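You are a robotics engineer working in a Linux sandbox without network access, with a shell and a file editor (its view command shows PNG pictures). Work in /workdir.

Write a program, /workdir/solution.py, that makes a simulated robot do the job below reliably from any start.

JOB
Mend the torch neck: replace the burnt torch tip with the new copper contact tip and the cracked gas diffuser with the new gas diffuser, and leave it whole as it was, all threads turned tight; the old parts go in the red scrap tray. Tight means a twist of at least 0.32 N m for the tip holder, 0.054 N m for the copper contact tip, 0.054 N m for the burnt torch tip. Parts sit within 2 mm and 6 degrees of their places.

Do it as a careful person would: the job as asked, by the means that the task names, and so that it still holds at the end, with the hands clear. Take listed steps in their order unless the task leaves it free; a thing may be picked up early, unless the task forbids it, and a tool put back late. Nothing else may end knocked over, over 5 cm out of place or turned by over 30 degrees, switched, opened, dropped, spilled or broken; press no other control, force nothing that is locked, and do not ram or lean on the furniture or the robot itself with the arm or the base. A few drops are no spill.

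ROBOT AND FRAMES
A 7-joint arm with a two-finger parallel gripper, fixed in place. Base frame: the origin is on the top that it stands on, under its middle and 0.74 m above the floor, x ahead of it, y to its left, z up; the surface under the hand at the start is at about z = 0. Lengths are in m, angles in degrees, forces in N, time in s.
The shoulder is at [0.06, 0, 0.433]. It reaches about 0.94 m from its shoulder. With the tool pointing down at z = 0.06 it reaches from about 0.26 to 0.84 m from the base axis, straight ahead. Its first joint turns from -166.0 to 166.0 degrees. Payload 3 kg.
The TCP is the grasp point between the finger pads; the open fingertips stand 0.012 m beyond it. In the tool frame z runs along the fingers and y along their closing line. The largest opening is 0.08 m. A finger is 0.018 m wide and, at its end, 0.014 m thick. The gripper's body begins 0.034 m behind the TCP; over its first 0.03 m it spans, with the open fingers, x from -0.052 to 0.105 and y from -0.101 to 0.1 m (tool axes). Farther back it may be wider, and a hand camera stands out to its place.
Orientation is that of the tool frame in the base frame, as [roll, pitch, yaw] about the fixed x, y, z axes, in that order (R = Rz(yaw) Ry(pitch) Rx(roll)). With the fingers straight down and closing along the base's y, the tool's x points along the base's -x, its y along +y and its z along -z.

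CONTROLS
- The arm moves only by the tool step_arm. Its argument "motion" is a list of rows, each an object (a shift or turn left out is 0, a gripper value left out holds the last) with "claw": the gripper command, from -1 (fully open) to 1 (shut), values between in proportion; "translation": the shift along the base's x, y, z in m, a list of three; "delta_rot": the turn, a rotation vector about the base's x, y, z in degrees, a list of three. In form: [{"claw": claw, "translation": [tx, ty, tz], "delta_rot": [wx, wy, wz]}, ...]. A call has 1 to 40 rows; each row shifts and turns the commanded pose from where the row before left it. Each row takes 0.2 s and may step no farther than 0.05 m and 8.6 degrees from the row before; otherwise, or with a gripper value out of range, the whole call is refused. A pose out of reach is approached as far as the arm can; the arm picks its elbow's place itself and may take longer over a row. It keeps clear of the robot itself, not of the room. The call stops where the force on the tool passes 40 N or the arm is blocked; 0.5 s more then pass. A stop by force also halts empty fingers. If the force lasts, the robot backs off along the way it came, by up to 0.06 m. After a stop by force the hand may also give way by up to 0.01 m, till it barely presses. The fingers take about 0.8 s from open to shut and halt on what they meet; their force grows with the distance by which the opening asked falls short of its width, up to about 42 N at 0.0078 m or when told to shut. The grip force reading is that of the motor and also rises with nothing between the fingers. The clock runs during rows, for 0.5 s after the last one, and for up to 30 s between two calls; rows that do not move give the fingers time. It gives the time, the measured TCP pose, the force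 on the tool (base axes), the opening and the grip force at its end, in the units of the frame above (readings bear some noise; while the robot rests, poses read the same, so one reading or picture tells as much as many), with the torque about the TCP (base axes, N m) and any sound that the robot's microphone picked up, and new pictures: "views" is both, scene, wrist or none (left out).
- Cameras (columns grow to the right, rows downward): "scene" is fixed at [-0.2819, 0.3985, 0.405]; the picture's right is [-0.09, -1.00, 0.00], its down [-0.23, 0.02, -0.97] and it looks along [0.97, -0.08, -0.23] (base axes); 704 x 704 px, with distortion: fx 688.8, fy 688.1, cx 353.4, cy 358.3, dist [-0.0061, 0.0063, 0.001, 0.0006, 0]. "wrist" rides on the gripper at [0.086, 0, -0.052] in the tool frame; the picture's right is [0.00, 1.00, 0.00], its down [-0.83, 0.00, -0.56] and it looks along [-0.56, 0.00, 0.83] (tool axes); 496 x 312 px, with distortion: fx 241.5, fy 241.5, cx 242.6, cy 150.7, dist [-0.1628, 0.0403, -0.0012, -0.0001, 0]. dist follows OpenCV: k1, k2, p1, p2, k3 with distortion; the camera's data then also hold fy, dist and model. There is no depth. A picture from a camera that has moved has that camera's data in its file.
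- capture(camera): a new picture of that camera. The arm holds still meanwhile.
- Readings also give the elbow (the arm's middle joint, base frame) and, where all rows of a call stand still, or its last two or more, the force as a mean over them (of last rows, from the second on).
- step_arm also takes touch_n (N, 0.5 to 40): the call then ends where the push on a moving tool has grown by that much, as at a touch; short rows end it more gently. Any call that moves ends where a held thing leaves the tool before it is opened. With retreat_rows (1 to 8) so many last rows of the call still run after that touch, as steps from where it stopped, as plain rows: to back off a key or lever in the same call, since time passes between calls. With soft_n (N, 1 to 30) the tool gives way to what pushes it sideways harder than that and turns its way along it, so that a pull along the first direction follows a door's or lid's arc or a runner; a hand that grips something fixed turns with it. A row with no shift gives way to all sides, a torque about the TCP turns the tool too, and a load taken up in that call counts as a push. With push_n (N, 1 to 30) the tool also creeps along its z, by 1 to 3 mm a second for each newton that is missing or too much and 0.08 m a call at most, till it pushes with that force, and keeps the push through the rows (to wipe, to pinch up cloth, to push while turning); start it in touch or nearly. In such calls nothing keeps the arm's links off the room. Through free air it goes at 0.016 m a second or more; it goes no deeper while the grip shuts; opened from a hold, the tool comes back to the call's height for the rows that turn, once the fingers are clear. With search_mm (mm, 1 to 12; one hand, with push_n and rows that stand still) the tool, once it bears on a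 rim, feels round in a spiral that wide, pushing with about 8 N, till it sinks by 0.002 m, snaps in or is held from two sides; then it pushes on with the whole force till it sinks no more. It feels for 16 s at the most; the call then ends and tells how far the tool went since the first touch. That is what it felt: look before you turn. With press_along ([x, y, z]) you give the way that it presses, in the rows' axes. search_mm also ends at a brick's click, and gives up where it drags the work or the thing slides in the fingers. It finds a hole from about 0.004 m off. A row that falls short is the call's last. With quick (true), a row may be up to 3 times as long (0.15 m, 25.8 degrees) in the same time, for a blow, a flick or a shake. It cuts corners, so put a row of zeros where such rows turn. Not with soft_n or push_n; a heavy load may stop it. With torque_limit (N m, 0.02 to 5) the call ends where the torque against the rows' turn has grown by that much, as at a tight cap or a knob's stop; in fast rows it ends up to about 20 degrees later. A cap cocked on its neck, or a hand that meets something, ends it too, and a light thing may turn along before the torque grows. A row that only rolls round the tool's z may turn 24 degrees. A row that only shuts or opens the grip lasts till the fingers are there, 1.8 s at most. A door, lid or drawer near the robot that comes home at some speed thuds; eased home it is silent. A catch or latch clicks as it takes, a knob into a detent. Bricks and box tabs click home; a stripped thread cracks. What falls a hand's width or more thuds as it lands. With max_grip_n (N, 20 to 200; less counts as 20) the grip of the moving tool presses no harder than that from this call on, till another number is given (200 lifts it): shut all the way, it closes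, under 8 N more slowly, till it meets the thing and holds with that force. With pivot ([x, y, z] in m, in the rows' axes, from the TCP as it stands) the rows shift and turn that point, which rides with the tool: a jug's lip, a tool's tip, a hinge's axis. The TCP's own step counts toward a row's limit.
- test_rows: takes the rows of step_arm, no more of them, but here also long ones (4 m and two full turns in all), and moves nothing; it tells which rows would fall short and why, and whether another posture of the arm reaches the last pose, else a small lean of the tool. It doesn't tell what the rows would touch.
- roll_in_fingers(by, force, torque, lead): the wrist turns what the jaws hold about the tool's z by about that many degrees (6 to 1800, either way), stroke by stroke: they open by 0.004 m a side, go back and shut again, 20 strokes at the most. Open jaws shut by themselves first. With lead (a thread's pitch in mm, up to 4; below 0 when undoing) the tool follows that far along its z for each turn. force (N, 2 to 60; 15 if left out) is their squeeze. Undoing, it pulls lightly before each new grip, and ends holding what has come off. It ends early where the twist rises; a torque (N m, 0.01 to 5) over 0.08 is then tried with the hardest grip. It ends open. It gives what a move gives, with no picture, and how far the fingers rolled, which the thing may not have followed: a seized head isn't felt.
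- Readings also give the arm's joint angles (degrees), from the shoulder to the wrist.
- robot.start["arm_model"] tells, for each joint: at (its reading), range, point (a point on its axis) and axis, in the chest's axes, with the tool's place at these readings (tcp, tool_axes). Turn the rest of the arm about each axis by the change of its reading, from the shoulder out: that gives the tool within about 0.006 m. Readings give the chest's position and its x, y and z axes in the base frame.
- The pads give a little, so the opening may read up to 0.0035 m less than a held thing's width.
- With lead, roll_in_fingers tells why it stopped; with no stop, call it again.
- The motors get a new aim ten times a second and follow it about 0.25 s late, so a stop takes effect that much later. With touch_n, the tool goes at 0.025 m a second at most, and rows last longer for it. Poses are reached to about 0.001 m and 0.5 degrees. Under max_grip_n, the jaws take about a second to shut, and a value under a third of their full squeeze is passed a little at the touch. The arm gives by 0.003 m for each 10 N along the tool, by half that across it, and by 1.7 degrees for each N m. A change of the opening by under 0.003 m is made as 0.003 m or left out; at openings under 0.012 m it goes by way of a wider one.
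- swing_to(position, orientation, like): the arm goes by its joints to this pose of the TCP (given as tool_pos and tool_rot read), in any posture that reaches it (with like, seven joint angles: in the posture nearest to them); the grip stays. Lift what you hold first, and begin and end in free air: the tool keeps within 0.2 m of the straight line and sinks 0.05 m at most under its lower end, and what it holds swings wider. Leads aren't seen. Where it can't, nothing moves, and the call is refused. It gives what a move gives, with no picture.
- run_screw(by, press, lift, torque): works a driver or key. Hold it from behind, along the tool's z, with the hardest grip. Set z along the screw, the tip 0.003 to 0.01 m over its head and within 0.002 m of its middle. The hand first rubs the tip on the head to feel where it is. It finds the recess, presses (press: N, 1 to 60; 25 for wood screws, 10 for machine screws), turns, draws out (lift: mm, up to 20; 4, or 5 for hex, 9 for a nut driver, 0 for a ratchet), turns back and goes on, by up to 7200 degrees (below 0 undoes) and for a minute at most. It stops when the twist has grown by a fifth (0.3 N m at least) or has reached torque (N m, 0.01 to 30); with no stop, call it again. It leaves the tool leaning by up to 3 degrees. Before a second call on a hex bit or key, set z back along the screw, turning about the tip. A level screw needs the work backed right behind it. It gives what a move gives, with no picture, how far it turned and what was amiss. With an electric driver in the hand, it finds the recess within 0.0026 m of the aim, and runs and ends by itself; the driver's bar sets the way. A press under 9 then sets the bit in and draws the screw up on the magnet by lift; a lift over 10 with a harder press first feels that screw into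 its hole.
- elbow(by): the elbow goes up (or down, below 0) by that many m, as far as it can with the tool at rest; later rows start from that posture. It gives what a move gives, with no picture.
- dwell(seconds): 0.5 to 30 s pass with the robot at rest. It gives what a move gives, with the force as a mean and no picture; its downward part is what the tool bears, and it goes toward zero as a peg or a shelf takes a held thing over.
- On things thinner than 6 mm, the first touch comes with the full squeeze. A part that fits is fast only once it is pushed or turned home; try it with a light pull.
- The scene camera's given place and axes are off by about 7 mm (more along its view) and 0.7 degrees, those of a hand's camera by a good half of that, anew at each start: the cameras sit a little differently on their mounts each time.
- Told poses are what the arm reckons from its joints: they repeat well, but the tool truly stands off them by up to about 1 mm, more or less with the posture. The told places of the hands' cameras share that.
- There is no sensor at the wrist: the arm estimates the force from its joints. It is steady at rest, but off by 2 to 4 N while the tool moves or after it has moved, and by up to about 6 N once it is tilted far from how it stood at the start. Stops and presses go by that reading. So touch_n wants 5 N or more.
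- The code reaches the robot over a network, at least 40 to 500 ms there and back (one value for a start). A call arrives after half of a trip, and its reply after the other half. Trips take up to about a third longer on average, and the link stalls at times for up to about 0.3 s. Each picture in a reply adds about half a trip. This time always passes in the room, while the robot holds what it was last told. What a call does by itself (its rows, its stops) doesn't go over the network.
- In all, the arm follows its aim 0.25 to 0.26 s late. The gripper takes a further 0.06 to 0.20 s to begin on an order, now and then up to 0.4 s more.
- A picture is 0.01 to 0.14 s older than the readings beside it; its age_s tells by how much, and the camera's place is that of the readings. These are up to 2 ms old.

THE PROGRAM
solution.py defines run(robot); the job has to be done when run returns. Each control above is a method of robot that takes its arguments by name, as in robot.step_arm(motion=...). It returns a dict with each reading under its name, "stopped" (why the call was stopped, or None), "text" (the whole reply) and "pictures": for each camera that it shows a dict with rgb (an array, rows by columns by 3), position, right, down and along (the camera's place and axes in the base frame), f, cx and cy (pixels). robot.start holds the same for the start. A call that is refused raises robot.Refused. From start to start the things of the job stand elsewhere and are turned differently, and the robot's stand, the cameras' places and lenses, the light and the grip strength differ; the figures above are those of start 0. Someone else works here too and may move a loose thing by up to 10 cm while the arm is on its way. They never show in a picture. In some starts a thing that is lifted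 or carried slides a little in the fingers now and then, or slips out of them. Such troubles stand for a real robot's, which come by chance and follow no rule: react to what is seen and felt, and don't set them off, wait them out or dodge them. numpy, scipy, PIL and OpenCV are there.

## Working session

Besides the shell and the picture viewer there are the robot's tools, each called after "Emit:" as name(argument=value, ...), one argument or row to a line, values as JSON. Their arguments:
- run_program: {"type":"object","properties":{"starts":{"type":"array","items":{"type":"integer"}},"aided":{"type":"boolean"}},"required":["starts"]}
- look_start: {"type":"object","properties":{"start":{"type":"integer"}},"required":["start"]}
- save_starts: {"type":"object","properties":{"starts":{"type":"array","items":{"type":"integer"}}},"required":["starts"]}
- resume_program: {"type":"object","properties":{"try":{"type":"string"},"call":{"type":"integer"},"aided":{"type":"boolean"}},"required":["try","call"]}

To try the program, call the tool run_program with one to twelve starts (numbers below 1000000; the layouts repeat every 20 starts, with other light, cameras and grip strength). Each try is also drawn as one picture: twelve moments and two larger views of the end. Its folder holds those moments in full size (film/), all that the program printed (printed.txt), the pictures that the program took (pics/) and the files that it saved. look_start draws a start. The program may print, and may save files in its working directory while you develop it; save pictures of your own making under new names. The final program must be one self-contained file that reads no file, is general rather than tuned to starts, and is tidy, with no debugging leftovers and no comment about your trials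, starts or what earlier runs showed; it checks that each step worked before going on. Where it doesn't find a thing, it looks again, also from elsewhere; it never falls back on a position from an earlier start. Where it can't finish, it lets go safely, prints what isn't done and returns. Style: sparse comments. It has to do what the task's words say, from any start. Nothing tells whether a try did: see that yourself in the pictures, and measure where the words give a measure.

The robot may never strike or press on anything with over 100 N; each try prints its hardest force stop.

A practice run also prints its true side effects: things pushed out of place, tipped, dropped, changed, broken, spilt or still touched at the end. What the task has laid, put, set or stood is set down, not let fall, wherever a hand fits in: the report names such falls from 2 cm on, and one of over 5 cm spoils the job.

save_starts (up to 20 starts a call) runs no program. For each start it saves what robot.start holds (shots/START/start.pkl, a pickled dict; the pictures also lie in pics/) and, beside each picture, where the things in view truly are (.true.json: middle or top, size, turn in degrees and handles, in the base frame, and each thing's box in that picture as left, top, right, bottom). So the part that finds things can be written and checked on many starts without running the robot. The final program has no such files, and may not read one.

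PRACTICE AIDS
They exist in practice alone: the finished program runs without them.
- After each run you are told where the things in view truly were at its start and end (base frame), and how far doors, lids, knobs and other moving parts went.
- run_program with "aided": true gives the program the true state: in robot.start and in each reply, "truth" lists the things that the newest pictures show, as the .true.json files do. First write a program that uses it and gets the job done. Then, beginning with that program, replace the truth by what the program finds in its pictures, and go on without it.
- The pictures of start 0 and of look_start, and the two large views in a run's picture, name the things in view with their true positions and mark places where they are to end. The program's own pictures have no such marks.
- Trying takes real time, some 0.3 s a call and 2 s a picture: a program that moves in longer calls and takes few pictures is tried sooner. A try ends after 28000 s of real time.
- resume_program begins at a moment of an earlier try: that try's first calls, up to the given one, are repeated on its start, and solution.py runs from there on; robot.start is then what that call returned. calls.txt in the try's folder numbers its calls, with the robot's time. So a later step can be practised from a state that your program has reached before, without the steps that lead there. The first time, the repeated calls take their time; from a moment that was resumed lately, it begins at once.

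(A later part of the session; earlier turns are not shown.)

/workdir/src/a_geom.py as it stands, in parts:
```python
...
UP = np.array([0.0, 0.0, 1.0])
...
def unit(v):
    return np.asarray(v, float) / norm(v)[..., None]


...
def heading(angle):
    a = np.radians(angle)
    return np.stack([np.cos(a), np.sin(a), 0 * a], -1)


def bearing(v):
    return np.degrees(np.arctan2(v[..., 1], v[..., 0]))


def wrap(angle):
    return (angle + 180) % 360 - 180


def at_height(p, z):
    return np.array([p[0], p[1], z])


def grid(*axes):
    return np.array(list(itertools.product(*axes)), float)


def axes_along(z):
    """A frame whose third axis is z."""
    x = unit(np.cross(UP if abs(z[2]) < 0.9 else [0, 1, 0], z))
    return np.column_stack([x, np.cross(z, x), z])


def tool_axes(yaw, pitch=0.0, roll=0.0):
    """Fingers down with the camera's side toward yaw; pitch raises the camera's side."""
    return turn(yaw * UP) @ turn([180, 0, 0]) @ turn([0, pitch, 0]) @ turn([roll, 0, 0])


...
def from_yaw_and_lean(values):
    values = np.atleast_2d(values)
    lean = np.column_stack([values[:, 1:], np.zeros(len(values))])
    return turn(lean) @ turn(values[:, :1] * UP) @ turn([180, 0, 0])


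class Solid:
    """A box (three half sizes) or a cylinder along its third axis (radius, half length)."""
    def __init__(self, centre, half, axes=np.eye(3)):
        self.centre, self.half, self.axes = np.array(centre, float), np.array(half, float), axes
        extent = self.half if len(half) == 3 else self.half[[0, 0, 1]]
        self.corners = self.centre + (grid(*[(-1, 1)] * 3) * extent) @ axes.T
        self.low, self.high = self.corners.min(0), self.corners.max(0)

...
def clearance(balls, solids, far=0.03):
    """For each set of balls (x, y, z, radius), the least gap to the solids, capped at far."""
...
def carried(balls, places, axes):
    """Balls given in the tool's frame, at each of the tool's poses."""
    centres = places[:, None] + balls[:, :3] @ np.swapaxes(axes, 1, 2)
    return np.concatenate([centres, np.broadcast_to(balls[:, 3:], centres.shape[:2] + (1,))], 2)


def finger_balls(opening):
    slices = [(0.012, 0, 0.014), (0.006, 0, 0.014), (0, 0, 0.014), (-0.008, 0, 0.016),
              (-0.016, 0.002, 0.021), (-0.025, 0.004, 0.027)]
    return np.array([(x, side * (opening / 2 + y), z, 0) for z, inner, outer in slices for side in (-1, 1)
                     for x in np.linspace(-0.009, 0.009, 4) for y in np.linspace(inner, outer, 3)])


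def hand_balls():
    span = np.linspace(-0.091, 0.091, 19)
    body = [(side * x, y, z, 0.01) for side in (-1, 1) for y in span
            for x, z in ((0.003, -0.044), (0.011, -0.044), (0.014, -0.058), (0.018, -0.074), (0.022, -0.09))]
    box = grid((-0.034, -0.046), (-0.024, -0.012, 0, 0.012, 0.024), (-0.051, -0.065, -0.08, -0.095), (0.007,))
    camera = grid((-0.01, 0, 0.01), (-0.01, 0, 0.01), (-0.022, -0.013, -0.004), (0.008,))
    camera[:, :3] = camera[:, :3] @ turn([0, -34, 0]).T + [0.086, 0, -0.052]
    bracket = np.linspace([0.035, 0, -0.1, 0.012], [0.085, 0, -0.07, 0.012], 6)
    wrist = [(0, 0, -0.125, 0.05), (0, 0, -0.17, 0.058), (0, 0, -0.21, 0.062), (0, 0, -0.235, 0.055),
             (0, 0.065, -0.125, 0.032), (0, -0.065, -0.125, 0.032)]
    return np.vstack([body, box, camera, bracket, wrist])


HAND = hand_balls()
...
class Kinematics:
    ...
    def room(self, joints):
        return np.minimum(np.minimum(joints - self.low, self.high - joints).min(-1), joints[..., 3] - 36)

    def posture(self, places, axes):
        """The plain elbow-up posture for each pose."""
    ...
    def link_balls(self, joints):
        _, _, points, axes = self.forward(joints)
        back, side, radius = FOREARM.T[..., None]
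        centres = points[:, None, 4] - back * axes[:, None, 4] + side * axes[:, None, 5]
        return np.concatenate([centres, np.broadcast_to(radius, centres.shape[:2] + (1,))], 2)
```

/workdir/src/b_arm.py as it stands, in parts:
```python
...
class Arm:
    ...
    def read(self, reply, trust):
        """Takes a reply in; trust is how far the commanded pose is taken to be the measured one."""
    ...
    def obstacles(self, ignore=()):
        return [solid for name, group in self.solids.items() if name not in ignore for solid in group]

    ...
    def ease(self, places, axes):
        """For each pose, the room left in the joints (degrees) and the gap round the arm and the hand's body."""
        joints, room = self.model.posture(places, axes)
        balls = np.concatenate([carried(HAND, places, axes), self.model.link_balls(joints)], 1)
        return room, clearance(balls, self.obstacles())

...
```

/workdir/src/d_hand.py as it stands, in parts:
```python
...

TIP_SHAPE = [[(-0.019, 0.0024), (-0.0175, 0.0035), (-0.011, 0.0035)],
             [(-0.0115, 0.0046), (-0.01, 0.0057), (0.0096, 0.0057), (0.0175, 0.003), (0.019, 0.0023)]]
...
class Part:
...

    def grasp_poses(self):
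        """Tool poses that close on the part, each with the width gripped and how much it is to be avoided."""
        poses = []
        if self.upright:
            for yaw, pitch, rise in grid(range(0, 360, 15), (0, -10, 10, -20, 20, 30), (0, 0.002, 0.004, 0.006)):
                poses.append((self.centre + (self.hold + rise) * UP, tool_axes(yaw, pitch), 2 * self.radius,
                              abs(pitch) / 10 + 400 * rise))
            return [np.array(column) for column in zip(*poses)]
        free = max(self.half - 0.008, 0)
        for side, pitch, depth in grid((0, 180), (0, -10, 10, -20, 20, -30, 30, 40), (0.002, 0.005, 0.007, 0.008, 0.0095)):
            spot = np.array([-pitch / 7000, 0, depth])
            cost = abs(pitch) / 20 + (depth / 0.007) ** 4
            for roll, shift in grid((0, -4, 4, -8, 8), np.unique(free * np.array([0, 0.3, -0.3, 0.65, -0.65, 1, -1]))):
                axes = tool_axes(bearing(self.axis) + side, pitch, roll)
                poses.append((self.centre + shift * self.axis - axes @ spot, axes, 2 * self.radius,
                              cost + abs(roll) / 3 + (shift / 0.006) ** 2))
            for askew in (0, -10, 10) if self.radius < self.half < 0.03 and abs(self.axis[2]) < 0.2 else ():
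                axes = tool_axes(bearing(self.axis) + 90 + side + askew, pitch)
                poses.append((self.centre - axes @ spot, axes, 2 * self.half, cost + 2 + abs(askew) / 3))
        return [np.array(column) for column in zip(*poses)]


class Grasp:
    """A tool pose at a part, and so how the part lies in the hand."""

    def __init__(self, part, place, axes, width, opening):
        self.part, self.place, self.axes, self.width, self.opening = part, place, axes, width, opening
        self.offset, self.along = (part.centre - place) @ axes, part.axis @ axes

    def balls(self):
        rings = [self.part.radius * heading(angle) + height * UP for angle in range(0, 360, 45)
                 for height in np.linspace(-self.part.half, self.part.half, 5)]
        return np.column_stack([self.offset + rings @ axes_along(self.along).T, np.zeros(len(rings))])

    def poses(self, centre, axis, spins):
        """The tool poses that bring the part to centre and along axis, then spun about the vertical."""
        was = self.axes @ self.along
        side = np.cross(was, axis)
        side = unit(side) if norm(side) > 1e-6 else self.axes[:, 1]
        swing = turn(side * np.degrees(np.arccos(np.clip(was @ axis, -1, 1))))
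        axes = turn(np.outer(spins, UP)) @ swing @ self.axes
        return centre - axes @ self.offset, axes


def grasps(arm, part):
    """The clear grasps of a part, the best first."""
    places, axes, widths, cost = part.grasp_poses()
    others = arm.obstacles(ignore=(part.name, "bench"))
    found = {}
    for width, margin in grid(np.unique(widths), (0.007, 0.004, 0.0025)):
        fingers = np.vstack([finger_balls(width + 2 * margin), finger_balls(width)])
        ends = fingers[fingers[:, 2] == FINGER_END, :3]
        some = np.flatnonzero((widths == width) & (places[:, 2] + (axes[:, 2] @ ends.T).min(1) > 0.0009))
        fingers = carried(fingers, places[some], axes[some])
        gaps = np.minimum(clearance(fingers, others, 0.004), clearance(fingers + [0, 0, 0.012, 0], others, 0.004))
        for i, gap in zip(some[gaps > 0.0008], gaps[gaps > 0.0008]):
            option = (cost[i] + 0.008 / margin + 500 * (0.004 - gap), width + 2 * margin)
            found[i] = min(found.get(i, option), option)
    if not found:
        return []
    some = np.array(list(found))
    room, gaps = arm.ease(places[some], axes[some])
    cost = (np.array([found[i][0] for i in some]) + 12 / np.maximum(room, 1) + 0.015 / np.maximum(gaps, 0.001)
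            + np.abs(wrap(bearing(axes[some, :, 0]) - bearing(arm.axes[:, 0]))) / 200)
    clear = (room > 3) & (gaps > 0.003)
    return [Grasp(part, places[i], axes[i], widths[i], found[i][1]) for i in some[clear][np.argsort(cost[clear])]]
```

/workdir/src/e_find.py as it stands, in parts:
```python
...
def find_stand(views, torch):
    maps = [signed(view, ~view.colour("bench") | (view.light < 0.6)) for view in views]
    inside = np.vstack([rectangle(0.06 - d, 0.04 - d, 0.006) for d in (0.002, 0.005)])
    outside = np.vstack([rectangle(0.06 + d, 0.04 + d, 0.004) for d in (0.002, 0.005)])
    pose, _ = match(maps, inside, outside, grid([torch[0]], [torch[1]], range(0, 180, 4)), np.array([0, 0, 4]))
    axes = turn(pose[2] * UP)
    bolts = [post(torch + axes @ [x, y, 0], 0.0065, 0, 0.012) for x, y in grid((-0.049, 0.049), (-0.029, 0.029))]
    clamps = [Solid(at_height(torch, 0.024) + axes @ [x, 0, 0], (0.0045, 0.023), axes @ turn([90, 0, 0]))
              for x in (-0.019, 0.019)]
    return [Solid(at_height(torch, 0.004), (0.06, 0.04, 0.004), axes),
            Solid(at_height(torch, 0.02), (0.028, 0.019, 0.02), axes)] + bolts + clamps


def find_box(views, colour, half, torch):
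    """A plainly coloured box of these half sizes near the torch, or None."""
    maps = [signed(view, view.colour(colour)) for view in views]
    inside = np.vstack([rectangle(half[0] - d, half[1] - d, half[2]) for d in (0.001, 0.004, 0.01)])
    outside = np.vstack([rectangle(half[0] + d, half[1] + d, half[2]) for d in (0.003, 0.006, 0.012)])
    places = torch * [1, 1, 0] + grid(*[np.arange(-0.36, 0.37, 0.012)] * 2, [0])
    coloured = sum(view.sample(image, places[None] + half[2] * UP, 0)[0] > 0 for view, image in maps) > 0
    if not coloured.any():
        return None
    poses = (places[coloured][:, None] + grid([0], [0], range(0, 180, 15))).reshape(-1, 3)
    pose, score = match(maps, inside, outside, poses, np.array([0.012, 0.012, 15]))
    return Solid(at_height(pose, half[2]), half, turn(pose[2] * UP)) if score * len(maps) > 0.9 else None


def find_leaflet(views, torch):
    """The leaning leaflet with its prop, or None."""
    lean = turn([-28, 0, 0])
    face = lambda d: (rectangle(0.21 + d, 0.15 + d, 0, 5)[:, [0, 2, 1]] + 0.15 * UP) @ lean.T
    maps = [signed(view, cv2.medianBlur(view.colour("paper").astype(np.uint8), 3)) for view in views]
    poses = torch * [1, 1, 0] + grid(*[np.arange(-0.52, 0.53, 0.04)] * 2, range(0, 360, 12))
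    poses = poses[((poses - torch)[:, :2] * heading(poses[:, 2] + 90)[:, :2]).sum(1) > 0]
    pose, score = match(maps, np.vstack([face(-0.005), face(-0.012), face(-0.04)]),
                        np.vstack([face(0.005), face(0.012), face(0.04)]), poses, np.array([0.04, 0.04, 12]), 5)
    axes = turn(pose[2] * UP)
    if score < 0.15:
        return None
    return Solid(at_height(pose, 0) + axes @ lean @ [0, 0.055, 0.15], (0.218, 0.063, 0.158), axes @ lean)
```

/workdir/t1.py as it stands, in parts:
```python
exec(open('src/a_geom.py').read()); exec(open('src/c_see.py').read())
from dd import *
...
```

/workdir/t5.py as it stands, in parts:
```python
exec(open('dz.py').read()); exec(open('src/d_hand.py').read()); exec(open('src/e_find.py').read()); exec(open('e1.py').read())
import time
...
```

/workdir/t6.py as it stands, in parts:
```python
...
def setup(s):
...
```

```bash
cd /workdir
python - <<'E'
s=open('src/a_geom.py').read()
s=s.replace('''        extent = self.half if len(half) == 3 else self.half[[0, 0, 1]]
        self.corners = self.centre + (grid(*[(-1, 1)] * 3) * extent) @ axes.T
''','''        if len(half) == 3:
            corners = grid(*[(-1, 1)] * 3) * self.half
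        else:
            corners = np.vstack([1.04 * half[0] * heading(np.arange(0, 360, 30)) + end * half[1] * UP for end in (-1, 1)])
        self.corners = self.centre + corners @ axes.T
''')
s=s.replace('''def hand_balls():''','''def fingers_at(places, axes, openings):
    shut = finger_balls(0.0001)
    balls = carried(shut, places, axes)
    balls[..., :3] += np.sign(shut[:, 1:2]) * (axes[:, :, 1] * np.reshape(openings, (-1, 1)) / 2)[:, None]
    return balls


def hand_balls():''')
open('src/a_geom.py','w').write(s)
s=open('src/e_find.py').read()
a=s.index('    bolts = ['); b=s.index('def find_box')
s=s[:a]+'''    return [Solid(at_height(torch, 0.004), (0.06, 0.04, 0.004), axes),
            Solid(at_height(torch, 0.02), (0.028, 0.019, 0.02), axes)]


'''+s[b:]
s=s.replace("(0.218, 0.063, 0.158)","(0.215, 0.06, 0.155)")
open('src/e_find.py','w').write(s)

s=open('src/d_hand.py').read()
a=s.index('    def grasp_poses(self):'); b=s.index('class Grasp:')
s=s[:a]+'''    def skin(self):
        """Points all over the part."""
        rings = [np.linspace(a, b, 1 + int(np.ceil((b[0] - a[0]) / 0.005)))
                 for piece in self.shape for a, b in zip(piece, piece[1:])]
        points = [radius * heading(np.arange(0, 360, 45)) + height * UP for height, radius in np.vstack(rings)]
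        return self.centre + np.vstack(points) @ axes_along(self.axis).T

    def grasp_poses(self):
        """Tool poses that close on the part, and how much each is to be avoided."""
        if self.upright:
            yaw, pitch, rise = grid(range(0, 360, 15), (0, -10, 10, -20, 20, 30), (0, 0.002, 0.004, 0.006)).T
            axes = np.array([tool_axes(*angles) for angles in zip(yaw, pitch)])
            return self.centre + np.outer(self.hold + rise, UP), axes, np.abs(pitch) / 10 + 400 * rise
        pitches, depths = (0, -10, 10, -20, 20, -30, 30, 40), (0.002, 0.005, 0.008, 0.0095)
        shifts = np.unique(max(self.half - 0.008, 0) * np.array([0, 0.3, -0.3, 0.65, -0.65, 1, -1]))
        askew, pitch, roll, shift, depth = np.vstack([
            grid((0, 180), pitches, (0, -4, 4, -8, 8), shifts, depths),
            grid([a for a in range(0, 360, 10) if a % 180], pitches, [0], shifts[abs(shifts) < 0.008][::2], depths[2:])]).T
        axes = np.array([tool_axes(*angles) for angles in zip(bearing(self.axis) + askew, pitch, roll)])
        spots = np.column_stack([-pitch / 7000, 0 * pitch, depth])
        cost = np.abs(pitch) / 20 + np.abs(roll) / 3 + (shift / 0.006) ** 2 + (depth / 0.007) ** 4
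        cost += np.interp(np.abs(wrap(2 * askew)) / 2, (0, 10, 60, 90), (0, 1, 5, 2))
        return self.centre + np.outer(shift, self.axis) - (axes @ spots[..., None])[..., 0], axes, cost


'''+s[b:]
a=s.index('class Grasp:'); b=s.index('    def poses(self, centre')
s=s[:a]+'''class Grasp:
    """A tool pose at a part, and so how the part lies in the hand."""

    def __init__(self, part, place, axes, opening):
        self.part, self.place, self.axes, self.opening = part, place, axes, opening
        self.offset, self.along = (part.centre - place) @ axes, part.axis @ axes
        self.square = abs(self.along[1]) < 0.1

'''+s[b:]
a=s.index('def grasps(')
s=s[:a]+'''def grasps(arm, part):
    """The clear grasps of a part, the best first."""
    places, axes, cost = part.grasp_poses()
    skin = part.skin()
    local = (skin - places[:, None]) @ axes
    widths = 2 * np.maximum(np.where(np.abs(local[..., 0]) < 0.014, np.abs(local[..., 1]), 0).max(1), part.radius)
    others = arm.obstacles(ignore=(part.name, "bench"))
    shut = clearance(fingers_at(places, axes, 2 * part.radius), others, 0.004)
    openings, squeeze = np.zeros(len(places)), np.full(len(places), np.inf)
    for margin in (0.007, 0.004, 0.0025):
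        fingers = fingers_at(places, axes, widths + 2 * margin)
        some = np.flatnonzero((fingers[..., 2].min(1) > min(0, skin[:, 2].min()) + 0.0008) & (shut > 0.0008)
                              & (widths + 2 * margin < 0.08) & (squeeze > 0.008 / margin))
        gaps = np.min([shut[some]] + [clearance(fingers[some] + [0, 0, rise, 0], others, 0.004) for rise in (0, 0.012)], 0)
        price = np.where(gaps > 0.0008, 0.008 / margin + 500 * (0.004 - gaps), np.inf)
        better = some[price < squeeze[some]]
        openings[better], squeeze[better] = widths[better] + 2 * margin, price[price < squeeze[some]]
    some = np.flatnonzero(squeeze < np.inf)
    if not len(some):
        return []
    room, gaps = arm.ease(places[some], axes[some])
    cost = (cost[some] + squeeze[some] + 12 / np.maximum(room, 1) + 0.015 / np.maximum(gaps, 0.001)
            + np.abs(wrap(bearing(axes[some, :, 0]) - bearing(arm.axes[:, 0]))) / 200)
    clear = (room > 3) & (gaps > 0.003)
    return [Grasp(part, places[i], axes[i], openings[i]) for i in some[clear][np.argsort(cost[clear])]]


def nudges(arm, part, length=0.04):
    """Strokes of the shut fingers (from, to, axes) that push a part toward open bench, the best first."""
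    others = arm.obstacles(ignore=(part.name, "bench"))
    skin = part.skin()
    floor = 0.008 if skin[:, 2].min() > 0.005 else 0.0
    ways = [way for way in heading(bearing(part.axis) + np.arange(0, 360, 22.5)) if all(
        clearance(np.column_stack([skin + share * length * way + 0.003 * UP, 0 * skin[:, 0]]), others) > -0.001
        for share in (0.3, 0.6, 1))]
    trial = np.array([tool_axes(yaw, pitch) for yaw, pitch in grid(range(0, 360, 30), (0, 25))])

    def openness(way):
        room, gaps = arm.ease(np.tile(at_height(part.centre + length * way, 0.02), (len(trial), 1)), trial)
        return np.clip(np.minimum(room / 500, gaps), -0.06, 0.02).mean()

    leans = np.vstack([np.zeros((1, 3))] + [lean * heading(np.arange(0, 360, 30)) for lean in (15, 28, 40)])
    axes = from_yaw_and_lean([(yaw, x, y) for yaw in range(0, 360, 20) for x, y, _ in leans])
    ends = grid(np.linspace(-0.009, 0.009, 7), np.linspace(-0.014, 0.014, 9), (0, 0.004, 0.008, 0.012))
    ends = ends @ np.swapaxes(axes, 1, 2)
    heights = floor + 0.0015 - ends[..., 2].min(1)
    above = ends[..., 2] + heights[:, None]
    for way in sorted(ways, key=openness, reverse=True)[:6]:
        side = np.cross(UP, way)
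        rear = skin[skin @ way < (skin @ way).min() + 0.012].mean(0)
        low = above < part.centre[2] + 0.001
        middle = ((ends @ side) * low).sum(1) / np.maximum(low.sum(1), 1)
        front = np.where(above < skin[:, 2].max() + 0.002, ends @ way, -1).max(1)
        for aside in (0, -0.004, 0.004):
            begins = (np.outer((skin @ way).min() - 0.003 - front, way) + np.outer(rear @ side + aside - middle, side)
                      + np.outer(heights, UP))
            some, worst = np.arange(len(axes)), np.ones(len(axes))
            for shift in (0 * UP, 0.02 * UP, 0.5 * length * way, (length + 0.006) * way):
                some = some[clearance(fingers_at(begins[some] + shift, axes[some], 0), others) > 0.0008]
                if len(some):
                    room, gaps = arm.ease(begins[some] + shift, axes[some])
                    worst[some] = np.minimum(worst[some], np.minimum(room / 1000, gaps))
                    some = some[worst[some] > 0.003]
            for i in some[np.argsort(-np.minimum(worst[some], 0.012) - 0.0003 * low[some].sum(1) ** 0.5)][:4]:
                yield begins[i], begins[i] + (length + 0.006) * way, axes[i]
'''
open('src/d_hand.py','w').write(s)
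E
cat > t7.py <<'E'
__name__='x'; exec(open('t6.py').read())
for s in (3,4,1,18,12,6,13,0):
    a,p,N,A=setup(s); print('start',s); t0=time.time()
    for k in range(5):
        G=grasps(a,p)
        if G:
            g=G[0]; print('  n',len(G),sum(x.square for x in G),'off',g.offset*1000,'along',g.along,'pitch %.0f op %.0f'%(np.degrees(np.arcsin(g.axes[2,0])),g.opening*1000),'%.1fs'%(time.time()-t0)); break
        n=next(nudges(a,p),None)
        if n is None: print('  stuck'); break
        print('  nudge',(n[0]-N)@A*1000,unit(n[1]-n[0])@A,'z',n[2][:,2]@A,'x',n[2][:,0]@A,'%.1fs'%(time.time()-t0)); p.centre=p.centre+unit(n[1]-n[0])*.04
E
python t7.py
```

```text
start 3
  stuck
start 4
  n 9 0 off [-5.71  0.    9.5 ] along [-0.75  0.17 -0.63] pitch 40 op 29 1.7s
start 1
  n 82 37 off [4.29 0.   9.5 ] along [ 0.87  0.   -0.5 ] pitch -30 op 25 1.7s
start 18
  stuck
start 12
  n 135 0 off [ 0. -0.  8.] along [0.87 0.5  0.  ] pitch 0 op 38 2.1s
start 6
  n 394 1 off [ 0. -0.  8.] along [-0. -1. -0.] pitch 0 op 52 2.5s
start 13
  n 63 2 off [ 0. -0.  8.] along [0. 1. 0.] pitch 0 op 52 1.8s
start 0
  n 452 55 off [ 0. -0.  8.] along [-1.  0.  0.] pitch 0 op 25 2.6s
```

```bash
cd /workdir && cat > t7.py <<'E'
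__name__='x'; exec(open('t6.py').read())
for s,offs in ((3,([0,.02,0],[.02,0,0],[.02,.02,0],[0,0,0],[0,-.03,0])),(18,([.033,-.006,0],[.01,-.006,0],[-.01,-.006,0],[-.035,-.004,0]))):
    a,p,N,A=setup(s); print('start',s,'base in bench frame',(np.array([.06,0,0])-N)@A)
    leans = np.vstack([np.zeros((1, 3))] + [lean * heading(np.arange(0, 360, 15)) for lean in (10,20,30,40,50,60)])
    X = from_yaw_and_lean([(yaw, x, y) for yaw in range(0, 360, 15) for x, y, _ in leans])
    for off in offs:
        e=finger_balls(.0001)[:,:3]@np.swapaxes(X,1,2); low=np.array([ee[ee[:,2]<ee[:,2].min()+.004].mean(0) for ee in e])
        P=p.centre+A@off-low; P[:,2]=(.008 if s==18 else 0)+.0015-e[...,2].min(1)
        j,room=a.model.posture(P,X); ob=a.obstacles()
        h=clearance(carried(HAND,P,X),ob); l=clearance(a.model.link_balls(j),ob); f=clearance(fingers_at(P,X,0),ob)
        sc=np.minimum(np.minimum(h,l),np.minimum(f+.003,room/1000)); print(' off',off,(sc>.003).sum())
        for i in np.argsort(-np.minimum(np.minimum(h,l),room/1000)-(sc>.003))[:2]: print('  z',X[i][:,2]@A,'x',X[i][:,0]@A,'room %.0f f %.0f h %.0f l %.0f'%(room[i],f[i]*1000,h[i]*1000,l[i]*1000),np.round(j[i]))
E
python t7.py
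```

```text
start 3 base in bench frame [-0.49 -0.1   0.  ]
 off [0, 0.02, 0] 1
  z [-0.17  0.62 -0.77] x [-0.65  0.51  0.56] room 9 f 2 h 4 l 27 [ 8. 88. 26. 45. 17. 52. 44.]
  z [-0.17  0.62 -0.77] x [ 0.82 -0.34 -0.45] room 12 f 2 h -1 l 25 [   8.   86.   26.   48.   18.   51. -151.]
 off [0.02, 0, 0] 17
  z [-0.13  0.48 -0.87] x [-0.52 -0.77 -0.35] room 11 f 2 h 10 l 14 [ 11.  85.  20.  47.  13.  51. -55.]
  z [-0.13  0.48 -0.87] x [-0.47  0.74  0.48] room 7 f 2 h 8 l 18 [12. 87. 20. 43. 13. 53. 65.]
 off [0.02, 0.02, 0] 1
  z [ 0.    0.64 -0.77] x [-0.5   0.66  0.56] room 13 f 2 h 3 l 15 [ 6. 86. 30. 52. 16. 38. 54.]
  z [-0.17  0.62 -0.77] x [0.31 0.77 0.56] room 3 f 2 h 5 l 30 [ 10.  91.  26.  39.  17.  56. 105.]
 off [0, 0, 0] 3
  z [-0.13  0.48 -0.87] x [ 0.95 -0.19 -0.25] room 19 f 2 h 6 l 6 [  10.   80.   20.   56.   14.   46. -161.]
  z [-0.13  0.48 -0.87] x [ 0.84 -0.41 -0.35] room 19 f 2 h 12 l 6 [  10.   80.   20.   55.   14.   46. -146.]
 off [0, -0.03, 0] 25
  z [-0.13  0.48 -0.87] x [ 0.84 -0.41 -0.35] room 21 f 2 h 12 l 29 [   7.   78.   20.   61.   15.   45. -149.]
  z [-0.25  0.43 -0.87] x [-0.64  0.6   0.48] room 11 f 2 h 17 l 30 [10. 83. 17. 47. 13. 60. 51.]
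start 18 base in bench frame [0.54 0.1  0.  ]
 off [0.033, -0.006, 0] 57
  z [-0.17  0.62 -0.77] x [0.06 0.78 0.62] room 42 f 1 h 17 l 30 [ 55.  57. -31. 115. -25.  29. -32.]
  z [-0.32  0.56 -0.77] x [0.1  0.82 0.56] room 38 f 1 h 17 l 30 [ 64.  61. -39. 120. -23.  15. -27.]
 off [0.01, -0.006, 0] 23
  z [-0.2   0.74 -0.64] x [0.09 0.67 0.74] room 36 f 0 h 14 l 30 [ 58.  63. -33. 106. -27.  39. -29.]
  z [ 0.2   0.74 -0.64] x [-0.09  0.67  0.74] room 36 f 1 h 14 l 30 [ 42.  63. -19.  90. -20.  66. -48.]
 off [-0.01, -0.006, 0] 31
  z [ 0.32  0.56 -0.77] x [-0.1   0.82  0.56] room 37 f 1 h 14 l 30 [ 32.  62. -13.  87. -13.  66. -59.]
  z [ 0.2   0.74 -0.64] x [-0.09  0.67  0.74] room 33 f 1 h 14 l 30 [ 40.  66. -19.  85. -19.  68. -50.]
 off [-0.035, -0.004, 0] 178
  z [ 0.5  -0.   -0.87] x [ 0.84 -0.26  0.48] room 36 f 0 h 23 l 30 [ 9. 63.  3. 79.  3. 67. 24.]
  z [-0.17  0.62 -0.77] x [-0.2   0.74  0.64] room 37 f 1 h 20 l 30 [ 49.  62. -29. 102. -23.  34. -53.]
```

```bash
cd /workdir && python - <<'E'
s=open('src/a_geom.py').read()
s=s.replace("joints[..., 3] - 36)","joints[..., 3] - 33)")
open('src/a_geom.py','w').write(s)
s=open('src/d_hand.py').read()
a=s.index('def nudges(')
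s=s[:a]+'''def nudges(arm, part, length=0.04):
    """Strokes of the shut fingers (from, to, axes) that push a part toward open bench, the best first."""
    others = arm.obstacles(ignore=(part.name, "bench"))
    skin = part.skin()
    floor = PLATE_TOP if skin[:, 2].min() > 0.005 else 0.0
    ways = [way for way in heading(bearing(part.axis) + np.arange(0, 360, 22.5)) if all(
        clearance(np.column_stack([skin + share * length * way + 0.003 * UP, 0 * skin[:, 0]]), others) > -0.001
        for share in (0.3, 0.6, 1))]
    trial = np.array([tool_axes(yaw, pitch) for yaw, pitch in grid(range(0, 360, 30), (0, 25))])
    finger_ends = grid(np.linspace(-0.009, 0.009, 7), np.linspace(-0.014, 0.014, 9), (0, 0.004, 0.008, 0.012))

    def openness(way):
        room, gaps = arm.ease(np.tile(at_height(part.centre + length * way, 0.02), (len(trial), 1)), trial)
        return np.clip(np.minimum(room / 500, gaps), -0.06, 0.02).mean()

    def strokes(way, values):
        axes, side = from_yaw_and_lean(values[:, :3]), np.cross(UP, way)
        ends = finger_ends @ np.swapaxes(axes, 1, 2)
        heights = floor + 0.0015 - ends[..., 2].min(1)
        above = ends[..., 2] + heights[:, None] - part.centre[2]
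        lowest = np.take_along_axis(ends @ side, above.argmin(1)[:, None], 1)[:, 0]
        rear = skin[skin @ way < (skin @ way).min() + 0.012].mean(0)
        miss = np.hypot(ends @ side + (values[:, 3] - lowest)[:, None], above).min(1)
        front = np.where(above < part.radius + 0.002, ends @ way, -0.02).max(1)
        begins = (np.outer((skin @ way).min() - 0.003 - front, way) + np.outer(heights, UP)
                  + np.outer(rear @ side + values[:, 3] - lowest, side))
        margins = [0.012 - 4 * miss]
        for shift in (0.015 * UP, 0 * UP, 0.5 * length * way, length * way):
            room, gaps = arm.ease(begins + shift, axes)
            fingers = clearance(fingers_at(begins + shift, axes, 0), others)
            margins += [np.maximum(room, -99) / 1000, gaps, 3 * fingers + 0.001]
        return begins, axes, np.min(margins, 0)

    random = np.random.default_rng(0)
    for way in sorted(ways, key=openness, reverse=True)[:8]:
        values = random.uniform((0, -45, -45, -0.012), (360, 45, 45, 0.012), (500, 4))
        for shrink in (1, 0.6, 0.35, 0.2):
            values = values[np.argsort(-strokes(way, values)[2])[:15]]
            values = np.vstack([values, np.repeat(values, 10, 0) + shrink * random.normal(0, (15, 7, 7, 0.003), (150, 4))])
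        begins, axes, margins = strokes(way, values)
        for i in np.argsort(-margins)[[0, 4, 12]]:
            if margins[i] > 0.003:
                yield begins[i], begins[i] + length * way, axes[i]
'''
s=s.replace("TIP_SHAPE =","PLATE_TOP = 0.008\nTIP_SHAPE =",1)
open('src/d_hand.py','w').write(s)
E
cat > t7.py <<'E'
__name__='x'; exec(open('t6.py').read())
for s in (3,18):
    a,p,N,A=setup(s); print('start',s); t0=time.time()
    for k in range(5):
        G=grasps(a,p)
        if G:
            g=G[0]; print('  n',len(G),sum(x.square for x in G),'off',g.offset*1000,'along',g.along,'pitch %.0f op %.0f'%(np.degrees(np.arcsin(g.axes[2,0])),g.opening*1000),'%.1fs'%(time.time()-t0)); break
        n=next(nudges(a,p),None)
        if n is None: print('  stuck'); break
        print('  nudge',(n[0]-N)@A*1000,unit(n[1]-n[0])@A,'z',n[2][:,2]@A,'x',n[2][:,0]@A,a.ease(np.array(n[:2]),np.array([n[2]]*2))[0],a.ease(np.array(n[:2]),np.array([n[2]]*2))[1]*1000,'%.1fs'%(time.time()-t0)); p.centre=p.centre+unit(n[1]-n[0])*.033
E
python t7.py
```

```text
start 3
  nudge [190.22 266.71  20.43] [ 0.05 -1.    0.  ] z [-0.18  0.59 -0.79] x [-0.74  0.45  0.5 ] [ 8.91 15.16] [7.59 7.59] 3.9s
  n 12 0 off [-2.86  0.    9.5 ] along [-0.16 -0.98 -0.06] pitch 20 op 52 5.3s
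start 18
  nudge [ 37.6  -36.23  24.49] [-0.97 -0.23  0.  ] z [-0.54  0.41 -0.74] x [-0.58  0.45  0.67] [22.66 26.36] [10.65 14.79] 14.5s
  n 95 24 off [ 5.61  0.   10.74] along [-0.98 -0.   -0.17] pitch 10 op 25 15.6s
```

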